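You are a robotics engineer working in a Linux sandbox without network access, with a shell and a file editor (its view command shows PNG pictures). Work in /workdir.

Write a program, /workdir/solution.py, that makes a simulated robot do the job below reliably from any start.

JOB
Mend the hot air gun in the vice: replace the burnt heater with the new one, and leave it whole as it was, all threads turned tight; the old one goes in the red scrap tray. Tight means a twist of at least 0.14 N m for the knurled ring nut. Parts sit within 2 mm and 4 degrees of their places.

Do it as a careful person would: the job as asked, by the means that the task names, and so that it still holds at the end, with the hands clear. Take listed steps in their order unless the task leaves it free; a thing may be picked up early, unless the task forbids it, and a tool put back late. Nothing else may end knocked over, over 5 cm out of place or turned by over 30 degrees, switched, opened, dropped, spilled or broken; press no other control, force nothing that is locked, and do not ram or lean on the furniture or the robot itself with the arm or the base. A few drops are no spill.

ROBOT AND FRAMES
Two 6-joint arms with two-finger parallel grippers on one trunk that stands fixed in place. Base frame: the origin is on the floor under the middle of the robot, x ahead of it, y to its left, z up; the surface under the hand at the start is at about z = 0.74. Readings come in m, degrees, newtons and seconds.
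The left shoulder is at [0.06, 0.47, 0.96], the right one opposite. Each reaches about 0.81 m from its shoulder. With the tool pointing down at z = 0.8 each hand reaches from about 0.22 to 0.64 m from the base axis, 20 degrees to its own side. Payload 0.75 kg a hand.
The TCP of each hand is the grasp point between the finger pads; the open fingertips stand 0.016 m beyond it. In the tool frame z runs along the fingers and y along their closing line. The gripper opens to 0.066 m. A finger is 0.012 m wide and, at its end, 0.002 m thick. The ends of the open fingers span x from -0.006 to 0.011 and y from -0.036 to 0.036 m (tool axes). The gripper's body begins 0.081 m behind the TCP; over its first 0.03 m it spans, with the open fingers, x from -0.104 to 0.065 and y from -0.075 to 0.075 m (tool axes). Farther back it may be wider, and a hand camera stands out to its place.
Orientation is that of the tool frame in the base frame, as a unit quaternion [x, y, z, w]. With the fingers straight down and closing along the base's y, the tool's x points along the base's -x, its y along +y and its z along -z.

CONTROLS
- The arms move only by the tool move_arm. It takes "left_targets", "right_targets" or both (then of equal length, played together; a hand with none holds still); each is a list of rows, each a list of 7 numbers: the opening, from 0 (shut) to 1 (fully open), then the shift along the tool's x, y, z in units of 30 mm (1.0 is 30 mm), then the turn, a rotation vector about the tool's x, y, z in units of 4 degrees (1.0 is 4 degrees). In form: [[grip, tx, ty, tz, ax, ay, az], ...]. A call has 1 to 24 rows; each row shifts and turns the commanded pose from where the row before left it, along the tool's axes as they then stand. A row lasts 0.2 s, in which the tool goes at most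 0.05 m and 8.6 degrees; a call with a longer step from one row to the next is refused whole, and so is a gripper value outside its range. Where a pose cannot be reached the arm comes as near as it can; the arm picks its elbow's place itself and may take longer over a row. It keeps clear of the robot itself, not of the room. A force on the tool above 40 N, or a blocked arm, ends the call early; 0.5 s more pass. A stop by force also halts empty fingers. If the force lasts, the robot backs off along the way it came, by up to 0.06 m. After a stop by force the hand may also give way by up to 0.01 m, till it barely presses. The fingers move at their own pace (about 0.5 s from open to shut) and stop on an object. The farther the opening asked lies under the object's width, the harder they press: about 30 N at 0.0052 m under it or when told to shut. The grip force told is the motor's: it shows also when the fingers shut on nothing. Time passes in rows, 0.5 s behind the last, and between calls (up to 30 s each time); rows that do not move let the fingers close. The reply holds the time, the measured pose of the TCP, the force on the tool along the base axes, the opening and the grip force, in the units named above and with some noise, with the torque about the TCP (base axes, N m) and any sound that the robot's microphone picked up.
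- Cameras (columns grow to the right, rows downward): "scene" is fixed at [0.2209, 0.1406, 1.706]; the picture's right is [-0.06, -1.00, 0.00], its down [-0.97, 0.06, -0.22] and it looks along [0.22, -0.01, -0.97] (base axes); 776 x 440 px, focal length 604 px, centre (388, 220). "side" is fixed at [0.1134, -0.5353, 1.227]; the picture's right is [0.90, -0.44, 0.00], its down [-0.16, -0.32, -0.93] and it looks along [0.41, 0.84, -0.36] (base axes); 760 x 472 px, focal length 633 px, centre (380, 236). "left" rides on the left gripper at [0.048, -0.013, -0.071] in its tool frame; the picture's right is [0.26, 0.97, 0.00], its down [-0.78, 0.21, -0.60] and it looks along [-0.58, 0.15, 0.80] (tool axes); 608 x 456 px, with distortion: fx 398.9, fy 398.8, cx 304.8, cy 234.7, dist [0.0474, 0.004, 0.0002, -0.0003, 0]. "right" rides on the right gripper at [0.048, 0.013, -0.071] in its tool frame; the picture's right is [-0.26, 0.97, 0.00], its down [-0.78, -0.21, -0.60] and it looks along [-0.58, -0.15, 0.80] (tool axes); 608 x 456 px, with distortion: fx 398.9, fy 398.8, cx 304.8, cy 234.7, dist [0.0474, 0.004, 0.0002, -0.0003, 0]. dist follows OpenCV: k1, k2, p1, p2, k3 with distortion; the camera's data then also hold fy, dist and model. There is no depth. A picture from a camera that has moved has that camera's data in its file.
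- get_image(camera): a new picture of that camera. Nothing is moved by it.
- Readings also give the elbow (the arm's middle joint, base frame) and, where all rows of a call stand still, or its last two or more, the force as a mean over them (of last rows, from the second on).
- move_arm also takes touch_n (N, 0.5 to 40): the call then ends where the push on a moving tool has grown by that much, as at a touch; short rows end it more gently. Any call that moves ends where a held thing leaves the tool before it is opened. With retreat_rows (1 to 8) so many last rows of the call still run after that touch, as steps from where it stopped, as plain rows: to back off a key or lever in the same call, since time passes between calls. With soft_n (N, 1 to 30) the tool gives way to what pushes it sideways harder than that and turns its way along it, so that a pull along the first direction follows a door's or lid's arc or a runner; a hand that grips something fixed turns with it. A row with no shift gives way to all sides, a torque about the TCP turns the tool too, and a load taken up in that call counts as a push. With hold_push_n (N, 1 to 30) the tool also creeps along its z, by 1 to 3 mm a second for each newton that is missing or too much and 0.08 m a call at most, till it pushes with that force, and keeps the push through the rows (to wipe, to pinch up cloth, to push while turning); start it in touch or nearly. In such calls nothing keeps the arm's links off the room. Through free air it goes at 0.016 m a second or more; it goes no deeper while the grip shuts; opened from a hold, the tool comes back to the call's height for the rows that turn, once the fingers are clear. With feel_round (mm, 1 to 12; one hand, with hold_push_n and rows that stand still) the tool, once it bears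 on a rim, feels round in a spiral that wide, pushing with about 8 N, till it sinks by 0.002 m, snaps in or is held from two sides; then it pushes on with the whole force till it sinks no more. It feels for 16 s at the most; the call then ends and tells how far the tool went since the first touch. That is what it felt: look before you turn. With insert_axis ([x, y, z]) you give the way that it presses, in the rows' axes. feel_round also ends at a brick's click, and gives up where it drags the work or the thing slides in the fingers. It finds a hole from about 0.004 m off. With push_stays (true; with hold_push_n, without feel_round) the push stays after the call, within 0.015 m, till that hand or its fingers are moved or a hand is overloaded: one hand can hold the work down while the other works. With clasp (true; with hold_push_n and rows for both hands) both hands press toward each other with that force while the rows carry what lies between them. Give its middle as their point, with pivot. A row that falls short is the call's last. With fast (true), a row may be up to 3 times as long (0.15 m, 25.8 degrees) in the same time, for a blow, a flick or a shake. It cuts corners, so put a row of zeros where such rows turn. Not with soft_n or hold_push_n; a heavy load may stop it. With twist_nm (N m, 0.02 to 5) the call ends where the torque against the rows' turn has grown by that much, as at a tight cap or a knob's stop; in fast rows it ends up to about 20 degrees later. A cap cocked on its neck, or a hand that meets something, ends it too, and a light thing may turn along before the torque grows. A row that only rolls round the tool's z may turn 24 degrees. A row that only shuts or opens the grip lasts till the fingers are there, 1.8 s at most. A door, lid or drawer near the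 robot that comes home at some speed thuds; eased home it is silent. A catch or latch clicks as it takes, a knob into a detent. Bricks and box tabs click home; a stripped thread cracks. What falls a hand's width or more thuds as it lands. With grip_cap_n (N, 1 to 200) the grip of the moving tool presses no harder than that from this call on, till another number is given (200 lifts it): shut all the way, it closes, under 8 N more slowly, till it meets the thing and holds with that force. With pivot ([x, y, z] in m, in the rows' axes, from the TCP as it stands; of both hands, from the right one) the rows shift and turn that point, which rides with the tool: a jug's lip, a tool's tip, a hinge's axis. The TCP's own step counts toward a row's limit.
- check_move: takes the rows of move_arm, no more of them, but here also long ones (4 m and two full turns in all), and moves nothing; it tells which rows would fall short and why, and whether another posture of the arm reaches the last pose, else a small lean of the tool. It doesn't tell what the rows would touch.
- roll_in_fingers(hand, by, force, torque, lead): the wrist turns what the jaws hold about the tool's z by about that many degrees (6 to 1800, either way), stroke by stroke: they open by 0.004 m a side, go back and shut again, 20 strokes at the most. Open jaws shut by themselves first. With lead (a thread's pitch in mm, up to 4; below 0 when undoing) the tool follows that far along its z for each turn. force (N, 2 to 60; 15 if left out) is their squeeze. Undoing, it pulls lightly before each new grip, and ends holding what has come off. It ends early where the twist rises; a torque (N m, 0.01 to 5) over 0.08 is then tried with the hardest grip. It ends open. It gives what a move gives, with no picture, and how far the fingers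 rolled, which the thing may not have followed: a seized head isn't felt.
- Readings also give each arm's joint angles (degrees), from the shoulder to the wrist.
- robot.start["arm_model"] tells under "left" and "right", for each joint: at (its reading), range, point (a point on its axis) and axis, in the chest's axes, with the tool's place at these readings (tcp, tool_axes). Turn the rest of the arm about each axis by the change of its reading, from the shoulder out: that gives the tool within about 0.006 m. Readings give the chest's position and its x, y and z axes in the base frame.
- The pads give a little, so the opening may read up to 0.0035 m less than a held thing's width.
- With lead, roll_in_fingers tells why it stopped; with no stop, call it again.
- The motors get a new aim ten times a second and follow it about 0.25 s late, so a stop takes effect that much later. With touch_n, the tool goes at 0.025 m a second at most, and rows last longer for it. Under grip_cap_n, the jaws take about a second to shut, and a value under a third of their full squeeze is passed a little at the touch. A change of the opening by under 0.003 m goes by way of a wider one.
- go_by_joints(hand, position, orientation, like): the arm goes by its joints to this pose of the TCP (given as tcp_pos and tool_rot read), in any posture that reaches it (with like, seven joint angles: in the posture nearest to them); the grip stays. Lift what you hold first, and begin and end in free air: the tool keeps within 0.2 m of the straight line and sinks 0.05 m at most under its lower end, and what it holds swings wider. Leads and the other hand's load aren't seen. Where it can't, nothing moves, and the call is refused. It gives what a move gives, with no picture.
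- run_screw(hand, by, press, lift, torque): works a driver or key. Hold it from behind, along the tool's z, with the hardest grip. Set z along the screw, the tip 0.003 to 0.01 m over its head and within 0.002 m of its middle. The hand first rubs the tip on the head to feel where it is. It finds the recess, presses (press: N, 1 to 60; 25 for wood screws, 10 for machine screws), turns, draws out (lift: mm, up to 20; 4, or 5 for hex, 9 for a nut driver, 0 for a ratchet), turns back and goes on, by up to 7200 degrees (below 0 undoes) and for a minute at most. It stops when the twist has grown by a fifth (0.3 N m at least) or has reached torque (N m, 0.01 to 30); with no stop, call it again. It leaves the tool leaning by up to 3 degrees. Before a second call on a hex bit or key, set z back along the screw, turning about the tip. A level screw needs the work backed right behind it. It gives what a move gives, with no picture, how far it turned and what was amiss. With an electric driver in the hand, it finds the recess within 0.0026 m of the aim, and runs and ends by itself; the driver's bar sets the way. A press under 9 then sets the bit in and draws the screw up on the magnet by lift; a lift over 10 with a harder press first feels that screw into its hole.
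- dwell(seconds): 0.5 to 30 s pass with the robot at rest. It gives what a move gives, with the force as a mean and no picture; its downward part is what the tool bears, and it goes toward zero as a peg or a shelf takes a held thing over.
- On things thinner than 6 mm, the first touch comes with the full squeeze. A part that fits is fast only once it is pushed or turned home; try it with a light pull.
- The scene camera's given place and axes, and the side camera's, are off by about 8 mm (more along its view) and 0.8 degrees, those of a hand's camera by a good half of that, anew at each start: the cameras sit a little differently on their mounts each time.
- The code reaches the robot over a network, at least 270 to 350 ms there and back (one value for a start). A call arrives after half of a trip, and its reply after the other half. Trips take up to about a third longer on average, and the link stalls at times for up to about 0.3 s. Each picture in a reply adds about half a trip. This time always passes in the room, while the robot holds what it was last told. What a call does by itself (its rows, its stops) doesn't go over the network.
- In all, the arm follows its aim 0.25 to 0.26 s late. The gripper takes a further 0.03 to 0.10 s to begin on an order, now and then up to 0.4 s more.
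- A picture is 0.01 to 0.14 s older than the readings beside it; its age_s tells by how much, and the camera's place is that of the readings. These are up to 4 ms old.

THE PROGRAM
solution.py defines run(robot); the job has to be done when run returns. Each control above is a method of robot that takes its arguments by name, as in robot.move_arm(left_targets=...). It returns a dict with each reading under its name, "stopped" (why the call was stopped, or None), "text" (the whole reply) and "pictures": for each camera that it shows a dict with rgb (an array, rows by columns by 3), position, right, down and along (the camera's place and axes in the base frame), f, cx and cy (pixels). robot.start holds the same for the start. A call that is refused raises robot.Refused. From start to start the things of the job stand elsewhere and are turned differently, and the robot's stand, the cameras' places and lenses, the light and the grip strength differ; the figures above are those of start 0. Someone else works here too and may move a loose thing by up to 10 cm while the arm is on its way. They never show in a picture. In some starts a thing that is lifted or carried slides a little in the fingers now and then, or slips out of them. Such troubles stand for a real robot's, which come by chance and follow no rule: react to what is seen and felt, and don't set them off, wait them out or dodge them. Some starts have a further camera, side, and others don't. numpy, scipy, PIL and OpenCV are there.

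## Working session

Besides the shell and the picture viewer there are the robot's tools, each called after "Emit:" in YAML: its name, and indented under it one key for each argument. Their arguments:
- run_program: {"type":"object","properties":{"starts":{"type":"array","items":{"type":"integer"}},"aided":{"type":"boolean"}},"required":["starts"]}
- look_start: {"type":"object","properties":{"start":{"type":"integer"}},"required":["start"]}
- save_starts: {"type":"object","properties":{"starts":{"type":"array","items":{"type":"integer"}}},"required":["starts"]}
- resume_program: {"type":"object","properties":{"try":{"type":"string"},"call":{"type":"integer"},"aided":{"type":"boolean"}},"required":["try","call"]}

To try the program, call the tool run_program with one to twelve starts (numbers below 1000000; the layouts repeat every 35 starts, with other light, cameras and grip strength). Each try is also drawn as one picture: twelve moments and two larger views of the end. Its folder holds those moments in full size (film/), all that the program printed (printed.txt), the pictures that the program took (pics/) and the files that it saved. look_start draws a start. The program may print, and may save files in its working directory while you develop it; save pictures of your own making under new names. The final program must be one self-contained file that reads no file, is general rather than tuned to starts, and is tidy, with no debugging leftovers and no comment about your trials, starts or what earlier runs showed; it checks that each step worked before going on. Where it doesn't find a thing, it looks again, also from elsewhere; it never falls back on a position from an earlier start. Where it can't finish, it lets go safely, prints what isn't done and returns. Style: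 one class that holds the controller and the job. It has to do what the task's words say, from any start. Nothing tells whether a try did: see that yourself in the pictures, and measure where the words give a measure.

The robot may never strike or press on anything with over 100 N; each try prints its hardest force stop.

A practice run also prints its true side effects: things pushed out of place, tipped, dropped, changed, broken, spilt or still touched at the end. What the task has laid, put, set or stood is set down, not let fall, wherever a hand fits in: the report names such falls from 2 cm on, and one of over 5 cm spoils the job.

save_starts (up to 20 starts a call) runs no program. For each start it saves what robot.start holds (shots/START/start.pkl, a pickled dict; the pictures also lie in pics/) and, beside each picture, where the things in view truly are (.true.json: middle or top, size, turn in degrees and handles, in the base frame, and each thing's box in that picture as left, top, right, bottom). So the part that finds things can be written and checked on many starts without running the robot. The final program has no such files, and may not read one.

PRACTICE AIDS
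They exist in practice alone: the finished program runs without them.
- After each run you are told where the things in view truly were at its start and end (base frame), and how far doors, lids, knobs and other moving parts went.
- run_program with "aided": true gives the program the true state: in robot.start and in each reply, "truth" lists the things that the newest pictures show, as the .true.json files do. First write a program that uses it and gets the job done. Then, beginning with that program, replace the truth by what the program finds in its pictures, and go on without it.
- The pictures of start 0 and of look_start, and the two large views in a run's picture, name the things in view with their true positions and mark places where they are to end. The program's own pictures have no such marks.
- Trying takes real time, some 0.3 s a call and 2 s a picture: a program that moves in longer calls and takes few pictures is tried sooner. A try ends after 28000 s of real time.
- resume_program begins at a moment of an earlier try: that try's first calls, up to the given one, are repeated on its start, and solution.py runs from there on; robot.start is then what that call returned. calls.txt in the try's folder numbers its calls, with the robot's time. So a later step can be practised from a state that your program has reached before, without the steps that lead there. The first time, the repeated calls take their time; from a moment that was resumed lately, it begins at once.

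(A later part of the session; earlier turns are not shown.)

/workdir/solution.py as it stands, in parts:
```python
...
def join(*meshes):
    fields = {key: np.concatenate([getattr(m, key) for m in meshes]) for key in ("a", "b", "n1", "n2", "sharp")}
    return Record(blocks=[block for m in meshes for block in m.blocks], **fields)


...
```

```bash
cd /workdir; cp solution.py dev/final_054.py
cat > dev/probe_twist.py <<'EOF'
def run(robot):
    s = robot.start
    print("at the end of tightening: gap", s["left_finger_gap"], "twist", s["left_wrist_torque"][2],
          "wrist", s["left_joint angles"][6])
    out = []
    for k in range(30):
        s = robot.move_arm(left_targets=[[0, 0, 0, 0, 0, 0, -0.5]] + [[0] * 7] * 3)
        out.append((s["left_joint angles"][6], s["left_wrist_torque"][2]))
    print("undoing (wrist, twist):", " ".join(f"{a:.0f}:{b:.2f}" for a, b in out))
EOF
cp dev/probe_twist.py solution.py
python3 - <<'EOF'
import glob,re
for d in sorted(glob.glob('/workdir/runs/054_*')):
    L=[l.split() for l in open(d+'/calls.txt') if re.match(r'\d+ ',l)]
    t=[float(l[1]) for l in L]
    print(d.split('/')[-1], ' '.join(f"{L[i][0]}{'i' if L[i][3]=='get_image' else ''}:{t[i]-t[i-1]:.1f}" for i in range(len(L)-20,len(L))))
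EOF
```

```text
054_start830026 237:1.7 238:1.7 239:1.7 240:1.7 241:1.8 242:1.7 243:1.7 244:1.8 245:1.8 246:1.9 247:1.8 248:1.7 249:1.7 250:1.3 251:1.5 252i:0.4 253:3.6 254i:0.4 255:1.7 256:4.4
054_start831010 244:1.7 245:1.8 246:1.7 247:1.6 248:1.8 249:1.7 250:1.7 251:1.7 252:1.7 253:1.7 254:1.6 255:1.7 256:1.7 257:1.7 258:1.3 259i:0.5 260:3.4 261i:0.4 262:1.6 263:4.3
054_start832034 232i:0.3 233:1.6 234:4.0 235:1.6 236:1.6 237:1.7 238:1.6 239:1.6 240:1.6 241:1.6 242:1.7 243:1.6 244:1.6 245:1.2 246:1.2 247i:0.3 248:3.5 249i:0.3 250:1.5 251:4.6
054_start833023 220:1.7 221:4.6 222:1.7 223:1.9 224:1.6 225:1.7 226:1.7 227:1.7 228:1.6 229:1.7 230:1.7 231:1.7 232:1.7 233:1.3 234:1.3 235i:0.4 236:3.5 237i:0.4 238:1.7 239:4.1
054_start834004 224:4.2 225i:0.3 226:2.1 227:4.2 228:1.6 229:1.8 230:1.6 231:1.6 232:1.6 233:1.6 234:1.6 235:1.6 236:1.6 237:1.2 238:1.3 239i:0.2 240:3.5 241i:0.3 242:1.6 243:4.6
054_start835021 221:2.1 222:4.5 223:1.6 224:1.9 225:1.6 226:1.6 227:1.7 228:1.7 229:1.6 230:1.6 231:1.6 232:1.7 233:1.6 234:1.2 235:1.3 236i:0.3 237:3.4 238i:0.3 239:1.6 240:4.1
054_start836020 223i:0.4 224:2.1 225:6.1 226:1.7 227:1.6 228:1.7 229:1.6 230:1.6 231:1.7 232:1.6 233:1.6 234:1.7 235:1.6 236:1.2 237:1.2 238i:0.4 239:3.4 240i:0.4 241:1.5 242:3.9
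054_start837006 225:1.3 226:4.2 227i:0.3 228:1.7 229:4.3 230:1.7 231:1.6 232:1.7 233:1.6 234:1.7 235:1.6 236:1.7 237:1.6 238:1.3 239:1.2 240i:0.4 241:3.5 242i:0.3 243:1.6 244:4.1
054_start838024 217:1.0 218:4.0 219i:0.3 220:2.0 221:5.4 222:1.6 223:1.6 224:1.6 225:1.6 226:1.6 227:1.6 228:1.6 229:1.5 230:1.2 231:1.3 232i:0.3 233:3.4 234i:0.3 235:1.3 236:3.8
054_start839016 232:1.8 233:1.7 234:1.6 235:1.6 236:1.7 237:1.8 238:1.6 239:1.6 240:1.6 241:1.6 242:1.7 243:1.7 244:1.6 245:1.0 246:1.5 247i:0.3 248:3.4 249i:0.3 250:1.5 251:4.3
054_start840008 248:1.7 249:1.7 250:1.7 251:1.8 252:1.6 253:1.9 254:1.7 255:1.7 256:1.7 257:1.8 258:1.7 259:1.7 260:1.7 261:1.3 262:1.1 263i:0.4 264:3.5 265i:0.4 266:1.6 267:4.4
054_start841009 234:1.8 235:1.6 236:1.6 237:1.6 238:1.6 239:1.6 240:1.6 241:1.6 242:1.6 243:1.6 244:1.7 245:1.6 246:1.5 247:1.2 248:1.4 249i:0.4 250:3.4 251i:0.3 252:1.5 253:3.9
```

Emit:
resume_program:
  try: "054_start836020"
  call: 235

```text
start 836020: the program ran to its end; ended at 569 s after 30 calls; force stops 0; side effects: hg nut is still touched; picture: runs/055_start836020/film.png
truly, at the start (base frame, m): steel heater tube middle [0.405, 0.105, 0.891], turned -90.0 degrees; new heater middle [0.325, -0.03, 0.782], turned -124.0 degrees; knurled ring nut middle [0.405, 0.105, 0.85], turned -90.0 degrees; scrap top [0.415, 0.275, 0.744], turned -87.0 degrees; heater stand middle [0.325, -0.03, 0.753], turned -124.0 degrees; earpiece middle [0.323, -0.163, 0.754], turned -95.0 degrees; wide camera middle [0.383, -0.163, 0.755], turned -98.0 degrees; main camera middle [0.323, -0.225, 0.755], turned -84.0 degrees; main board middle [0.383, -0.221, 0.754], turned -87.0 degrees; small parts board middle [0.395, -0.225, 0.746], turned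 -90.0 degrees; main board cover middle [0.455, -0.195, 0.752], turned -93.0 degrees; front camera middle [0.323, -0.283, 0.754], turned -86.0 degrees; copper shield can middle [0.383, -0.283, 0.752], turned -94.0 degrees; vibration motor middle [0.455, -0.275, 0.754], turned -90.0 degrees; red scrap tray middle [0.415, 0.275, 0.754], turned -87.0 degrees
truly, at the end (base frame, m): steel heater tube middle [0.405, 0.104, 0.891], turned -133.0 degrees; new heater middle [0.405, 0.105, 0.871], turned -89.0 degrees; knurled ring nut middle [0.405, 0.105, 0.85], turned 120.0 degrees; scrap top [0.415, 0.275, 0.744], turned -87.0 degrees; heater stand middle [0.325, -0.029, 0.753], turned -124.0 degrees; red scrap tray middle [0.415, 0.275, 0.754], turned -87.0 degrees; hot air gun leaflet middle [0.625, 0.136, 0.873], turned -94.0 degrees; wide camera middle [0.383, -0.163, 0.755], turned -98.0 degrees; earpiece middle [0.323, -0.163, 0.754], turned -95.0 degrees; front camera middle [0.323, -0.283, 0.754], turned -86.0 degrees; main board cover middle [0.455, -0.195, 0.752], turned -93.0 degrees; copper shield can middle [0.383, -0.283, 0.752], turned -94.0 degrees; main camera middle [0.323, -0.225, 0.755], turned -84.0 degrees; main board middle [0.383, -0.221, 0.754], turned -87.0 degrees; empty phone frame middle [0.415, -0.45, 0.754], turned -90.0 degrees; small parts board middle [0.395, -0.225, 0.746], turned -90.0 degrees
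at the end of tightening: gap 0.034 twist 0.42 wrist 31.2
undoing (wrist, twist): 31:0.09 32:-0.23 34:-0.25 36:-0.31 38:-0.28 40:-0.22 42:-0.22 44:-0.18 46:-0.18 48:-0.19 50:-0.17 52:-0.13 55:-0.15 57:-0.13 59:-0.09 61:-0.05 63:-0.06 65:-0.03 67:-0.05 69:-0.06 71:-0.04 73:-0.04 75:-0.04 77:-0.04 79:-0.03 81:-0.02 83:-0.05 85:-0.04 87:-0.01 89:-0.04
```

Emit:
resume_program:
  try: "054_start830026"
  call: 249

```text
start 830026: the program ran to its end; ended at 643 s after 30 calls; force stops 0; side effects: hg nut is still touched; picture: runs/056_start830026/film.png
truly, at the start (base frame, m): steel heater tube middle [0.505, 0.155, 0.891], turned -90.0 degrees; new heater middle [0.46, -0.002, 0.782], turned -75.0 degrees; knurled ring nut middle [0.505, 0.155, 0.85], turned -90.0 degrees; scrap top [0.515, 0.325, 0.744], turned -87.0 degrees; earpiece middle [0.423, -0.113, 0.754], turned -95.0 degrees; heater stand middle [0.46, -0.002, 0.753], turned -75.0 degrees; wide camera middle [0.483, -0.113, 0.755], turned -98.0 degrees; main camera middle [0.423, -0.175, 0.755], turned -84.0 degrees; main board middle [0.483, -0.171, 0.754], turned -87.0 degrees; front camera middle [0.423, -0.233, 0.754], turned -86.0 degrees; red scrap tray middle [0.515, 0.325, 0.754], turned -87.0 degrees; small parts board middle [0.495, -0.175, 0.746], turned -90.0 degrees; main board cover middle [0.555, -0.145, 0.752], turned -93.0 degrees; copper shield can middle [0.483, -0.233, 0.752], turned -94.0 degrees; vibration motor middle [0.555, -0.225, 0.754], turned -90.0 degrees
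truly, at the end (base frame, m): steel heater tube middle [0.505, 0.155, 0.891], turned -86.0 degrees; new heater middle [0.505, 0.155, 0.871], turned -91.0 degrees; knurled ring nut middle [0.505, 0.155, 0.85], turned 166.0 degrees; burnt heater middle [0.505, 0.329, 0.753], turned -176.0 degrees; scrap top [0.515, 0.325, 0.744], turned -87.0 degrees; heater stand middle [0.46, -0.002, 0.753], turned -75.0 degrees; red scrap tray middle [0.515, 0.325, 0.754], turned -87.0 degrees; hot air gun leaflet middle [0.757, 0.079, 0.873], turned -76.0 degrees; earpiece middle [0.423, -0.113, 0.754], turned -95.0 degrees; main board cover middle [0.555, -0.145, 0.752], turned -93.0 degrees; main board middle [0.483, -0.171, 0.754], turned -87.0 degrees; small parts board middle [0.495, -0.175, 0.746], turned -90.0 degrees; main camera middle [0.423, -0.175, 0.755], turned -84.0 degrees; copper shield can middle [0.483, -0.233, 0.752], turned -94.0 degrees; empty phone frame middle [0.515, -0.4, 0.754], turned -90.0 degrees; vibration motor middle [0.555, -0.225, 0.754], turned -90.0 degrees
at the end of tightening: gap 0.034 twist 0.41 wrist 44.6
undoing (wrist, twist): 45:0.03 46:-0.25 47:-0.30 50:-0.26 51:-0.29 54:-0.22 56:-0.26 58:-0.22 60:-0.19 62:-0.16 64:-0.15 66:-0.16 68:-0.13 70:-0.11 72:-0.10 74:-0.03 76:-0.03 78:0.00 80:-0.05 82:-0.10 85:-0.02 86:-0.09 88:-0.05 91:-0.04 92:-0.06 94:-0.03 97:-0.03 98:-0.06 100:-0.05 103:-0.05
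```

Emit:
resume_program:
  try: "054_start831010"
  call: 256

```text
start 831010: the program ran to its end; ended at 669 s after 30 calls; force stops 0; side effects: hg nut is still touched; picture: runs/057_start831010/film.png
truly, at the start (base frame, m): steel heater tube middle [0.505, 0.155, 0.891], turned -90.0 degrees; new heater middle [0.47, 0.02, 0.782], turned -115.0 degrees; knurled ring nut middle [0.505, 0.155, 0.85], turned -90.0 degrees; scrap top [0.515, 0.325, 0.744], turned -87.0 degrees; earpiece middle [0.423, -0.113, 0.754], turned -95.0 degrees; main camera middle [0.423, -0.175, 0.755], turned -84.0 degrees; wide camera middle [0.483, -0.113, 0.755], turned -98.0 degrees; heater stand middle [0.47, 0.02, 0.753], turned -115.0 degrees; front camera middle [0.423, -0.233, 0.754], turned -86.0 degrees; main board middle [0.483, -0.171, 0.754], turned -87.0 degrees; red scrap tray middle [0.515, 0.325, 0.754], turned -87.0 degrees; small parts board middle [0.495, -0.175, 0.746], turned -90.0 degrees; copper shield can middle [0.483, -0.233, 0.752], turned -94.0 degrees; main board cover middle [0.555, -0.145, 0.752], turned -93.0 degrees; vibration motor middle [0.555, -0.225, 0.754], turned -90.0 degrees
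truly, at the end (base frame, m): steel heater tube middle [0.505, 0.155, 0.891], turned -86.0 degrees; new heater middle [0.505, 0.155, 0.871], turned -90.0 degrees; knurled ring nut middle [0.505, 0.155, 0.85], turned 165.0 degrees; burnt heater middle [0.506, 0.328, 0.753], turned -177.0 degrees; scrap top [0.515, 0.325, 0.744], turned -87.0 degrees; heater stand middle [0.47, 0.02, 0.753], turned -115.0 degrees; red scrap tray middle [0.515, 0.325, 0.754], turned -87.0 degrees; hot air gun leaflet middle [0.736, 0.217, 0.873], turned -99.0 degrees; wide camera middle [0.483, -0.113, 0.755], turned -98.0 degrees; earpiece middle [0.423, -0.113, 0.754], turned -95.0 degrees; main board cover middle [0.555, -0.145, 0.752], turned -93.0 degrees; main board middle [0.483, -0.171, 0.754], turned -87.0 degrees; small parts board middle [0.495, -0.175, 0.746], turned -90.0 degrees; front camera middle [0.423, -0.233, 0.754], turned -86.0 degrees; main camera middle [0.423, -0.175, 0.755], turned -84.0 degrees; copper shield can middle [0.483, -0.233, 0.752], turned -94.0 degrees
at the end of tightening: gap 0.0339 twist 0.46 wrist 39.9
undoing (wrist, twist): 40:0.05 41:-0.22 43:-0.28 45:-0.28 47:-0.24 49:-0.21 51:-0.24 53:-0.24 55:-0.16 57:-0.18 59:-0.17 61:-0.13 63:-0.09 65:-0.06 67:-0.04 70:-0.07 72:-0.04 74:-0.09 76:-0.04 77:-0.05 80:-0.06 82:-0.02 84:-0.05 86:-0.06 88:-0.03 89:-0.04 92:-0.05 94:-0.04 96:-0.03 98:-0.04
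```

Emit:
resume_program:
  try: "054_start832034"
  call: 244

```text
start 832034: the program ran to its end; ended at 639 s after 30 calls; force stops 0; side effects: hg nut is still touched; picture: runs/058_start832034/film.png
truly, at the start (base frame, m): steel heater tube middle [0.505, 0.105, 0.891], turned -90.0 degrees; new heater middle [0.477, -0.049, 0.782], turned -89.0 degrees; knurled ring nut middle [0.505, 0.105, 0.85], turned -90.0 degrees; scrap top [0.515, 0.275, 0.744], turned -87.0 degrees; earpiece middle [0.423, -0.163, 0.754], turned -95.0 degrees; main camera middle [0.423, -0.225, 0.755], turned -84.0 degrees; wide camera middle [0.483, -0.163, 0.755], turned -98.0 degrees; heater stand middle [0.477, -0.049, 0.753], turned -89.0 degrees; main board middle [0.483, -0.221, 0.754], turned -87.0 degrees; front camera middle [0.423, -0.283, 0.754], turned -86.0 degrees; red scrap tray middle [0.515, 0.275, 0.754], turned -87.0 degrees; small parts board middle [0.495, -0.225, 0.746], turned -90.0 degrees; main board cover middle [0.555, -0.195, 0.752], turned -93.0 degrees; copper shield can middle [0.483, -0.283, 0.752], turned -94.0 degrees; vibration motor middle [0.555, -0.275, 0.754], turned -90.0 degrees
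truly, at the end (base frame, m): steel heater tube middle [0.505, 0.105, 0.891], turned -91.0 degrees; new heater middle [0.505, 0.105, 0.871], turned -90.0 degrees; knurled ring nut middle [0.505, 0.105, 0.85], turned 161.0 degrees; burnt heater middle [0.51, 0.278, 0.753], turned -176.0 degrees; scrap top [0.515, 0.275, 0.744], turned -87.0 degrees; heater stand middle [0.477, -0.05, 0.753], turned -89.0 degrees; red scrap tray middle [0.515, 0.275, 0.754], turned -87.0 degrees; hot air gun leaflet middle [0.754, 0.105, 0.873], turned -104.0 degrees; wide camera middle [0.483, -0.163, 0.755], turned -98.0 degrees; earpiece middle [0.423, -0.163, 0.754], turned -95.0 degrees; main board cover middle [0.555, -0.195, 0.752], turned -93.0 degrees; front camera middle [0.423, -0.283, 0.754], turned -86.0 degrees; main board middle [0.483, -0.221, 0.754], turned -87.0 degrees; small parts board middle [0.495, -0.225, 0.746], turned -90.0 degrees; main camera middle [0.423, -0.225, 0.755], turned -84.0 degrees; copper shield can middle [0.483, -0.283, 0.752], turned -94.0 degrees
at the end of tightening: gap 0.034 twist 0.41 wrist 37.5
undoing (wrist, twist): 38:0.05 38:-0.25 40:-0.31 42:-0.30 45:-0.25 46:-0.27 48:-0.23 51:-0.23 53:-0.18 55:-0.19 57:-0.10 59:-0.12 61:-0.09 63:-0.11 65:-0.07 67:-0.05 69:-0.08 71:-0.07 73:-0.03 75:-0.04 77:-0.06 79:-0.05 82:-0.08 83:-0.05 85:-0.03 87:-0.06 89:-0.03 91:-0.05 93:-0.04 96:-0.02
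```

Emit:
resume_program:
  try: "054_start833023"
  call: 232

```text
start 833023: the program ran to its end; ended at 569 s after 30 calls; force stops 0; side effects: hg nut is still touched; picture: runs/059_start833023/film.png
truly, at the start (base frame, m): steel heater tube middle [0.505, 0.155, 0.891], turned -90.0 degrees; new heater middle [0.45, 0.011, 0.782], turned -69.0 degrees; knurled ring nut middle [0.505, 0.155, 0.85], turned -90.0 degrees; scrap top [0.515, 0.325, 0.744], turned -87.0 degrees; earpiece middle [0.423, -0.113, 0.754], turned -95.0 degrees; heater stand middle [0.45, 0.011, 0.753], turned -69.0 degrees; main camera middle [0.423, -0.175, 0.755], turned -84.0 degrees; wide camera middle [0.483, -0.113, 0.755], turned -98.0 degrees; main board middle [0.483, -0.171, 0.754], turned -87.0 degrees; small parts board middle [0.495, -0.175, 0.746], turned -90.0 degrees; copper shield can middle [0.483, -0.233, 0.752], turned -94.0 degrees; main board cover middle [0.555, -0.145, 0.752], turned -93.0 degrees; vibration motor middle [0.555, -0.225, 0.754], turned -90.0 degrees
truly, at the end (base frame, m): steel heater tube middle [0.505, 0.155, 0.891], turned -85.0 degrees; new heater middle [0.505, 0.155, 0.871], turned -90.0 degrees; knurled ring nut middle [0.505, 0.155, 0.85], turned 162.0 degrees; burnt heater middle [0.507, 0.323, 0.753], turned -179.0 degrees; scrap top [0.515, 0.325, 0.744], turned -87.0 degrees; heater stand middle [0.45, 0.011, 0.753], turned -69.0 degrees; red scrap tray middle [0.515, 0.325, 0.754], turned -87.0 degrees; hot air gun leaflet middle [0.807, 0.179, 0.873], turned -78.0 degrees; earpiece middle [0.423, -0.113, 0.754], turned -95.0 degrees; main board cover middle [0.555, -0.145, 0.752],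 turned -93.0 degrees; main board middle [0.483, -0.171, 0.754], turned -87.0 degrees; small parts board middle [0.495, -0.175, 0.746], turned -90.0 degrees; main camera middle [0.423, -0.175, 0.755], turned -84.0 degrees; copper shield can middle [0.483, -0.233, 0.752], turned -94.0 degrees; empty phone frame middle [0.515, -0.4, 0.754], turned -90.0 degrees; vibration motor middle [0.555, -0.225, 0.754], turned -90.0 degrees
at the end of tightening: gap 0.0338 twist 0.45 wrist 32.8
undoing (wrist, twist): 33:0.03 33:-0.26 35:-0.23 37:-0.29 39:-0.29 41:-0.23 44:-0.28 46:-0.21 48:-0.24 50:-0.18 52:-0.17 54:-0.14 56:-0.11 58:-0.11 60:-0.11 62:-0.06 64:-0.09 66:-0.07 68:-0.02 71:-0.01 72:-0.03 74:-0.09 76:-0.09 78:-0.05 80:-0.05 82:-0.01 84:-0.07 86:-0.01 88:-0.06 90:-0.05
```

Emit:
resume_program:
  try: "054_start834004"
  call: 236

```text
start 834004: the program ran to its end; ended at 555 s after 30 calls; force stops 0; side effects: hg nut is still touched; picture: runs/060_start834004/film.png
truly, at the start (base frame, m): steel heater tube middle [0.505, 0.105, 0.891], turned -90.0 degrees; new heater middle [0.405, 0.032, 0.782], turned -112.0 degrees; knurled ring nut middle [0.505, 0.105, 0.85], turned -90.0 degrees; scrap top [0.515, 0.275, 0.744], turned -87.0 degrees; heater stand middle [0.405, 0.032, 0.753], turned -112.0 degrees; earpiece middle [0.423, -0.163, 0.754], turned -95.0 degrees; wide camera middle [0.483, -0.163, 0.755], turned -98.0 degrees; main camera middle [0.423, -0.225, 0.755], turned -84.0 degrees; main board middle [0.483, -0.221, 0.754], turned -87.0 degrees; small parts board middle [0.495, -0.225, 0.746], turned -90.0 degrees; front camera middle [0.423, -0.283, 0.754], turned -86.0 degrees; main board cover middle [0.555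, -0.195, 0.752], turned -93.0 degrees; copper shield can middle [0.483, -0.283, 0.752], turned -94.0 degrees; vibration motor middle [0.555, -0.275, 0.754], turned -90.0 degrees; red scrap tray middle [0.515, 0.275, 0.754], turned -87.0 degrees
truly, at the end (base frame, m): steel heater tube middle [0.505, 0.105, 0.891], turned -88.0 degrees; new heater middle [0.505, 0.105, 0.871], turned -89.0 degrees; knurled ring nut middle [0.505, 0.105, 0.85], turned 156.0 degrees; burnt heater middle [0.509, 0.276, 0.753], turned -177.0 degrees; scrap top [0.515, 0.275, 0.744], turned -87.0 degrees; heater stand middle [0.405, 0.032, 0.753], turned -112.0 degrees; red scrap tray middle [0.515, 0.275, 0.754], turned -87.0 degrees; hot air gun leaflet middle [0.764, 0.125, 0.873], turned -72.0 degrees; wide camera middle [0.483, -0.163, 0.755], turned -98.0 degrees; earpiece middle [0.423, -0.163, 0.754], turned -95.0 degrees; main board cover middle [0.555, -0.195, 0.752], turned -93.0 degrees; front camera middle [0.423, -0.283, 0.754], turned -86.0 degrees; main board middle [0.483, -0.221, 0.754], turned -87.0 degrees; small parts board middle [0.495, -0.225, 0.746], turned -90.0 degrees; main camera middle [0.423, -0.225, 0.755], turned -84.0 degrees; copper shield can middle [0.483, -0.283, 0.752], turned -94.0 degrees
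at the end of tightening: gap 0.0341 twist 0.5 wrist 30.5
undoing (wrist, twist): 30:0.16 31:-0.25 33:-0.29 35:-0.27 37:-0.33 39:-0.25 41:-0.26 43:-0.23 45:-0.19 48:-0.18 49:-0.23 52:-0.14 54:-0.15 56:-0.11 58:-0.10 60:-0.12 62:-0.04 64:-0.08 66:-0.06 68:-0.12 70:-0.02 72:-0.07 74:-0.04 76:-0.08 78:-0.05 80:-0.06 82:-0.06 84:-0.11 86:-0.03 88:-0.06
```

Emit:
resume_program:
  try: "054_start835021"
  call: 233

```text
start 835021: the program ran to its end; ended at 563 s after 30 calls; force stops 0; side effects: hg nut is still touched; picture: runs/061_start835021/film.png
truly, at the start (base frame, m): steel heater tube middle [0.505, 0.155, 0.891], turned -90.0 degrees; new heater middle [0.439, 0.015, 0.782], turned -123.0 degrees; knurled ring nut middle [0.505, 0.155, 0.85], turned -90.0 degrees; scrap top [0.515, 0.325, 0.744], turned -87.0 degrees; earpiece middle [0.423, -0.113, 0.754], turned -95.0 degrees; heater stand middle [0.439, 0.015, 0.753], turned -123.0 degrees; main camera middle [0.423, -0.175, 0.755], turned -84.0 degrees; wide camera middle [0.483, -0.113, 0.755], turned -98.0 degrees; main board middle [0.483, -0.171, 0.754], turned -87.0 degrees; front camera middle [0.423, -0.233, 0.754], turned -86.0 degrees; small parts board middle [0.495, -0.175, 0.746], turned -90.0 degrees; copper shield can middle [0.483, -0.233, 0.752], turned -94.0 degrees; main board cover middle [0.555, -0.145, 0.752], turned -93.0 degrees; red scrap tray middle [0.515, 0.325, 0.754], turned -87.0 degrees; vibration motor middle [0.555, -0.225, 0.754], turned -90.0 degrees
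truly, at the end (base frame, m): steel heater tube middle [0.504, 0.155, 0.891], turned -87.0 degrees; new heater middle [0.505, 0.155, 0.871], turned -90.0 degrees; knurled ring nut middle [0.505, 0.155, 0.85], turned 159.0 degrees; scrap top [0.515, 0.325, 0.744], turned -87.0 degrees; heater stand middle [0.44, 0.014, 0.753], turned -123.0 degrees; red scrap tray middle [0.515, 0.325, 0.754], turned -87.0 degrees; hot air gun leaflet middle [0.775, 0.249, 0.873], turned -102.0 degrees; wide camera middle [0.483, -0.113, 0.755], turned -98.0 degrees; earpiece middle [0.423, -0.113, 0.754], turned -95.0 degrees; main board cover middle [0.555, -0.145, 0.752], turned -93.0 degrees; main board middle [0.483, -0.171, 0.754], turned -87.0 degrees; small parts board middle [0.495, -0.175, 0.746], turned -90.0 degrees; front camera middle [0.423, -0.233, 0.754], turned -86.0 degrees; main camera middle [0.423, -0.175, 0.755], turned -84.0 degrees; copper shield can middle [0.483, -0.233, 0.752], turned -94.0 degrees; empty phone frame middle [0.515, -0.4, 0.754], turned -90.0 degrees
at the end of tightening: gap 0.0341 twist 0.62 wrist 30.4
undoing (wrist, twist): 30:0.18 31:-0.15 32:-0.28 35:-0.22 37:-0.28 39:-0.25 40:-0.28 43:-0.19 45:-0.17 47:-0.23 49:-0.17 51:-0.17 53:-0.19 55:-0.09 57:-0.12 59:-0.10 61:-0.05 64:-0.04 66:-0.06 67:-0.05 70:-0.01 72:0.00 73:-0.05 76:-0.03 78:-0.04 79:-0.10 82:-0.01 83:-0.06 86:-0.07 88:-0.09
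```

Emit:
resume_program:
  try: "054_start837006"
  call: 237

```text
start 837006: the program ran to its end; ended at 593 s after 30 calls; force stops 0; side effects: hg nut is still touched; picture: runs/062_start837006/film.png
truly, at the start (base frame, m): steel heater tube middle [0.455, 0.105, 0.891], turned -90.0 degrees; new heater middle [0.357, -0.054, 0.782], turned -122.0 degrees; knurled ring nut middle [0.455, 0.105, 0.85], turned -90.0 degrees; scrap top [0.465, 0.275, 0.744], turned -87.0 degrees; heater stand middle [0.357, -0.054, 0.753], turned -122.0 degrees; earpiece middle [0.373, -0.163, 0.754], turned -95.0 degrees; wide camera middle [0.433, -0.163, 0.755], turned -98.0 degrees; main camera middle [0.373, -0.225, 0.755], turned -84.0 degrees; main board middle [0.433, -0.221, 0.754], turned -87.0 degrees; main board cover middle [0.505, -0.195, 0.752], turned -93.0 degrees; small parts board middle [0.445, -0.225, 0.746], turned -90.0 degrees; front camera middle [0.373, -0.283, 0.754], turned -86.0 degrees; copper shield can middle [0.433, -0.283, 0.752], turned -94.0 degrees; red scrap tray middle [0.465, 0.275, 0.754], turned -87.0 degrees
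truly, at the end (base frame, m): steel heater tube middle [0.454, 0.105, 0.891], turned -88.0 degrees; new heater middle [0.455, 0.105, 0.871], turned -89.0 degrees; knurled ring nut middle [0.455, 0.105, 0.85], turned 150.0 degrees; burnt heater middle [0.46, 0.28, 0.753], turned -177.0 degrees; scrap top [0.465, 0.275, 0.744], turned -87.0 degrees; red scrap tray middle [0.465, 0.275, 0.754], turned -87.0 degrees; heater stand middle [0.357, -0.054, 0.753], turned -122.0 degrees; wide camera middle [0.433, -0.163, 0.755], turned -98.0 degrees; hot air gun leaflet middle [0.755, 0.07, 0.873], turned -72.0 degrees; earpiece middle [0.373, -0.163, 0.754], turned -95.0 degrees; front camera middle [0.373, -0.283, 0.754], turned -86.0 degrees; main board cover middle [0.505, -0.195, 0.752], turned -93.0 degrees; main camera middle [0.373, -0.225, 0.755], turned -84.0 degrees; main board middle [0.433, -0.221, 0.754], turned -87.0 degrees; copper shield can middle [0.433, -0.283, 0.752], turned -94.0 degrees; small parts board middle [0.445, -0.225, 0.746], turned -90.0 degrees
at the end of tightening: gap 0.0341 twist 0.51 wrist 27.7
undoing (wrist, twist): 28:-0.01 29:-0.28 31:-0.25 32:-0.21 34:-0.28 36:-0.30 39:-0.25 41:-0.27 42:-0.22 45:-0.14 47:-0.19 49:-0.15 51:-0.08 53:-0.13 55:-0.07 57:-0.09 59:-0.07 61:-0.08 64:-0.07 66:-0.05 67:-0.06 69:-0.07 71:-0.03 74:-0.07 76:0.00 77:-0.06 79:-0.07 82:-0.04 83:-0.01 85:-0.10
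```

Emit:
resume_program:
  try: "054_start838024"
  call: 229

```text
start 838024: the program ran to its end; ended at 587 s after 30 calls; force stops 0; side effects: hg nut is still touched; picture: runs/063_start838024/film.png
truly, at the start (base frame, m): steel heater tube middle [0.405, 0.105, 0.891], turned -90.0 degrees; new heater middle [0.33, 0.0, 0.782], turned -122.0 degrees; knurled ring nut middle [0.405, 0.105, 0.85], turned -90.0 degrees; scrap top [0.415, 0.275, 0.744], turned -87.0 degrees; red scrap tray middle [0.415, 0.275, 0.754], turned -87.0 degrees; heater stand middle [0.33, 0.0, 0.753], turned -122.0 degrees; earpiece middle [0.323, -0.163, 0.754], turned -95.0 degrees; wide camera middle [0.383, -0.163, 0.755], turned -98.0 degrees; main camera middle [0.323, -0.225, 0.755], turned -84.0 degrees; main board middle [0.383, -0.221, 0.754], turned -87.0 degrees; main board cover middle [0.455, -0.195, 0.752], turned -93.0 degrees; small parts board middle [0.395, -0.225, 0.746], turned -90.0 degrees; hot air gun leaflet middle [0.659, 0.164, 0.873], turned -79.0 degrees; front camera middle [0.323, -0.283, 0.754], turned -86.0 degrees; copper shield can middle [0.383, -0.283, 0.752], turned -94.0 degrees
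truly, at the end (base frame, m): steel heater tube middle [0.405, 0.105, 0.891], turned -93.0 degrees; new heater middle [0.405, 0.105, 0.871], turned -90.0 degrees; knurled ring nut middle [0.405, 0.105, 0.85], turned 155.0 degrees; burnt heater middle [0.411, 0.281, 0.753], turned -177.0 degrees; scrap top [0.415, 0.275, 0.744], turned -87.0 degrees; heater stand middle [0.329, 0.001, 0.753], turned -122.0 degrees; red scrap tray middle [0.415, 0.275, 0.754], turned -87.0 degrees; hot air gun leaflet middle [0.659, 0.164, 0.873], turned -79.0 degrees; wide camera middle [0.383, -0.163, 0.755], turned -98.0 degrees; earpiece middle [0.323, -0.163, 0.754], turned -95.0 degrees; front camera middle [0.323, -0.283, 0.754], turned -86.0 degrees; main board cover middle [0.455, -0.195, 0.752], turned -93.0 degrees; copper shield can middle [0.383, -0.283, 0.752], turned -94.0 degrees; main camera middle [0.323, -0.225, 0.755], turned -84.0 degrees; empty phone frame middle [0.415, -0.45, 0.754], turned -90.0 degrees; main board middle [0.383, -0.221, 0.754], turned -87.0 degrees
at the end of tightening: gap 0.0343 twist 0.48 wrist 37.5
undoing (wrist, twist): 38:0.07 39:-0.13 40:-0.27 42:-0.26 44:-0.34 46:-0.27 48:-0.25 50:-0.20 52:-0.27 54:-0.25 56:-0.19 58:-0.15 61:-0.16 63:-0.16 65:-0.12 67:-0.10 69:-0.07 71:-0.10 73:-0.02 75:-0.02 77:-0.07 79:0.02 81:-0.08 83:-0.03 85:-0.04 87:-0.08 89:-0.05 91:-0.09 93:-0.04 95:-0.07
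```

Emit:
resume_program:
  try: "054_start839016"
  call: 244

```text
start 839016: the program ran to its end; ended at 576 s after 30 calls; force stops 0; side effects: hg nut is still touched; picture: runs/064_start839016/film.png
truly, at the start (base frame, m): steel heater tube middle [0.455, 0.105, 0.891], turned -90.0 degrees; new heater middle [0.476, -0.017, 0.782], turned -85.0 degrees; knurled ring nut middle [0.455, 0.105, 0.85], turned -90.0 degrees; scrap top [0.465, 0.275, 0.744], turned -87.0 degrees; earpiece middle [0.373, -0.163, 0.754], turned -95.0 degrees; heater stand middle [0.476, -0.017, 0.753], turned -85.0 degrees; wide camera middle [0.433, -0.163, 0.755], turned -98.0 degrees; main camera middle [0.373, -0.225, 0.755], turned -84.0 degrees; main board middle [0.433, -0.221, 0.754], turned -87.0 degrees; main board cover middle [0.505, -0.195, 0.752], turned -93.0 degrees; small parts board middle [0.445, -0.225, 0.746], turned -90.0 degrees; front camera middle [0.373, -0.283, 0.754], turned -86.0 degrees; copper shield can middle [0.433, -0.283, 0.752], turned -94.0 degrees; vibration motor middle [0.505, -0.275, 0.754], turned -90.0 degrees; red scrap tray middle [0.465, 0.275, 0.754], turned -87.0 degrees
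truly, at the end (base frame, m): steel heater tube middle [0.454, 0.105, 0.891], turned -89.0 degrees; new heater middle [0.455, 0.105, 0.871], turned -91.0 degrees; knurled ring nut middle [0.455, 0.105, 0.85], turned 159.0 degrees; burnt heater middle [0.464, 0.281, 0.753], turned -177.0 degrees; scrap top [0.466, 0.274, 0.744], turned -87.0 degrees; heater stand middle [0.477, -0.017, 0.753], turned -85.0 degrees; red scrap tray middle [0.466, 0.274, 0.754], turned -87.0 degrees; hot air gun leaflet middle [0.742, 0.141, 0.873], turned -82.0 degrees; wide camera middle [0.433, -0.163, 0.755], turned -98.0 degrees; earpiece middle [0.373, -0.163, 0.754], turned -95.0 degrees; front camera middle [0.373, -0.283, 0.754], turned -86.0 degrees; main board cover middle [0.505, -0.195, 0.752], turned -93.0 degrees; main camera middle [0.373, -0.225, 0.755], turned -84.0 degrees; main board middle [0.433, -0.221, 0.754], turned -87.0 degrees; copper shield can middle [0.433, -0.283, 0.752], turned -94.0 degrees; small parts board middle [0.445, -0.225, 0.746], turned -90.0 degrees
at the end of tightening: gap 0.034 twist 0.42 wrist 43.2
undoing (wrist, twist): 43:-0.02 44:-0.23 46:-0.28 48:-0.28 50:-0.27 52:-0.24 54:-0.22 57:-0.17 58:-0.20 60:-0.19 63:-0.14 64:-0.14 67:-0.11 69:-0.07 71:-0.04 73:-0.05 75:-0.02 77:-0.10 79:-0.01 81:-0.05 83:-0.04 85:-0.05 87:-0.07 89:-0.02 91:-0.04 93:-0.07 95:-0.05 97:-0.04 99:-0.06 101:-0.02
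```

Emit:
resume_program:
  try: "054_start840008"
  call: 260

```text
start 840008: the program ran to its end; ended at 697 s after 30 calls; force stops 0; side effects: hg nut is still touched; picture: runs/065_start840008/film.png
truly, at the start (base frame, m): steel heater tube middle [0.455, 0.105, 0.891], turned -90.0 degrees; new heater middle [0.354, -0.021, 0.782], turned -90.0 degrees; knurled ring nut middle [0.455, 0.105, 0.85], turned -90.0 degrees; scrap top [0.465, 0.275, 0.744], turned -87.0 degrees; heater stand middle [0.354, -0.021, 0.753], turned -90.0 degrees; earpiece middle [0.373, -0.163, 0.754], turned -95.0 degrees; wide camera middle [0.433, -0.163, 0.755], turned -98.0 degrees; main camera middle [0.373, -0.225, 0.755], turned -84.0 degrees; main board middle [0.433, -0.221, 0.754], turned -87.0 degrees; main board cover middle [0.505, -0.195, 0.752], turned -93.0 degrees; small parts board middle [0.445, -0.225, 0.746], turned -90.0 degrees; front camera middle [0.373, -0.283, 0.754], turned -86.0 degrees; copper shield can middle [0.433, -0.283, 0.752], turned -94.0 degrees; red scrap tray middle [0.465, 0.275, 0.754], turned -87.0 degrees; hot air gun leaflet middle [0.717, 0.118, 0.873], turned -83.0 degrees
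truly, at the end (base frame, m): steel heater tube middle [0.454, 0.105, 0.891], turned -93.0 degrees; new heater middle [0.455, 0.105, 0.871], turned -90.0 degrees; knurled ring nut middle [0.455, 0.105, 0.85], turned 150.0 degrees; scrap top [0.465, 0.275, 0.744], turned -87.0 degrees; heater stand middle [0.354, -0.019, 0.753], turned -90.0 degrees; red scrap tray middle [0.465, 0.275, 0.754], turned -87.0 degrees; hot air gun leaflet middle [0.717, 0.118, 0.873], turned -83.0 degrees; wide camera middle [0.433, -0.163, 0.755], turned -98.0 degrees; earpiece middle [0.373, -0.163, 0.754], turned -95.0 degrees; front camera middle [0.373, -0.283, 0.754], turned -86.0 degrees; main board cover middle [0.505, -0.195, 0.752], turned -93.0 degrees; main camera middle [0.373, -0.225, 0.755], turned -84.0 degrees; main board middle [0.433, -0.221, 0.754], turned -87.0 degrees; copper shield can middle [0.433, -0.283, 0.752], turned -94.0 degrees; small parts board middle [0.445, -0.225, 0.746], turned -90.0 degrees; empty phone frame middle [0.465, -0.45, 0.754], turned -90.0 degrees
at the end of tightening: gap 0.034 twist 0.49 wrist -4.9
undoing (wrist, twist): -5:0.05 -4:-0.23 -2:-0.30 0:-0.26 2:-0.29 4:-0.26 6:-0.25 8:-0.20 10:-0.20 12:-0.20 15:-0.19 16:-0.12 19:-0.15 21:-0.12 23:-0.06 25:-0.08 27:-0.02 29:-0.03 31:-0.04 33:-0.06 35:-0.09 37:-0.04 39:-0.04 41:-0.09 43:-0.06 45:-0.02 47:-0.06 49:-0.05 51:-0.06 53:-0.04
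```

Emit:
resume_program:
  try: "054_start841009"
  call: 246

```text
start 841009: the program ran to its end; ended at 578 s after 30 calls; force stops 0; side effects: hg nut is still touched; picture: runs/066_start841009/film.png
truly, at the start (base frame, m): steel heater tube middle [0.405, 0.105, 0.891], turned -90.0 degrees; new heater middle [0.348, -0.009, 0.782], turned -116.0 degrees; knurled ring nut middle [0.405, 0.105, 0.85], turned -90.0 degrees; scrap top [0.415, 0.275, 0.744], turned -87.0 degrees; heater stand middle [0.348, -0.009, 0.753], turned -116.0 degrees; wide camera middle [0.383, -0.163, 0.755], turned -98.0 degrees; earpiece middle [0.323, -0.163, 0.754], turned -95.0 degrees; main board middle [0.383, -0.221, 0.754], turned -87.0 degrees; main board cover middle [0.455, -0.195, 0.752], turned -93.0 degrees; main camera middle [0.323, -0.225, 0.755], turned -84.0 degrees; small parts board middle [0.395, -0.225, 0.746], turned -90.0 degrees; red scrap tray middle [0.415, 0.275, 0.754], turned -87.0 degrees; copper shield can middle [0.383, -0.283, 0.752], turned -94.0 degrees; vibration motor middle [0.455, -0.275, 0.754], turned -90.0 degrees; hot air gun leaflet middle [0.633, 0.162, 0.873], turned -90.0 degrees
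truly, at the end (base frame, m): steel heater tube middle [0.405, 0.105, 0.891], turned -88.0 degrees; new heater middle [0.405, 0.105, 0.871], turned -90.0 degrees; knurled ring nut middle [0.405, 0.105, 0.85], turned 157.0 degrees; burnt heater middle [0.4, 0.279, 0.753], turned -176.0 degrees; scrap top [0.416, 0.275, 0.744], turned -87.0 degrees; heater stand middle [0.349, -0.01, 0.753], turned -116.0 degrees; red scrap tray middle [0.416, 0.275, 0.754], turned -87.0 degrees; hot air gun leaflet middle [0.633, 0.162, 0.873], turned -90.0 degrees; wide camera middle [0.383, -0.163, 0.755], turned -98.0 degrees; earpiece middle [0.323, -0.163, 0.754], turned -95.0 degrees; front camera middle [0.323, -0.283, 0.754], turned -86.0 degrees; main board cover middle [0.455, -0.195, 0.752], turned -93.0 degrees; main camera middle [0.323, -0.225, 0.755], turned -84.0 degrees; copper shield can middle [0.383, -0.283, 0.752], turned -94.0 degrees; main board middle [0.383, -0.221, 0.754], turned -87.0 degrees; empty phone frame middle [0.415, -0.45, 0.754], turned -90.0 degrees
at the end of tightening: gap 0.0339 twist 0.44 wrist 44.1
undoing (wrist, twist): 44:0.14 44:-0.30 46:-0.29 48:-0.26 51:-0.26 52:-0.31 55:-0.22 56:-0.20 59:-0.16 61:-0.19 63:-0.15 66:-0.08 67:-0.10 70:-0.05 72:-0.07 74:-0.06 76:-0.10 78:-0.05 80:-0.06 81:-0.06 83:-0.07 85:0.00 87:-0.05 90:-0.03 91:-0.01 93:-0.05 96:-0.02 97:0.00 99:-0.06 102:-0.04
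```

```bash
cd /workdir; cp dev/final_054.py solution.py; cmp solution.py runs/054_start841009/solution.py && cmp solution.py runs/053_start812007/solution.py && echo "identical to the file run in 053 and 054"; python3 -c "import solution; print(solution.run)"; wc -l solution.py; grep -L "Done\." runs/053_*/printed.txt runs/054_*/printed.txt; grep -c Trouble runs/053_*/printed.txt runs/054_*/printed.txt | grep -v ":0"
```

```text
identical to the file run in 053 and 054
<function run at 0x7fb2dd4dc9a0>
1622 solution.py
```

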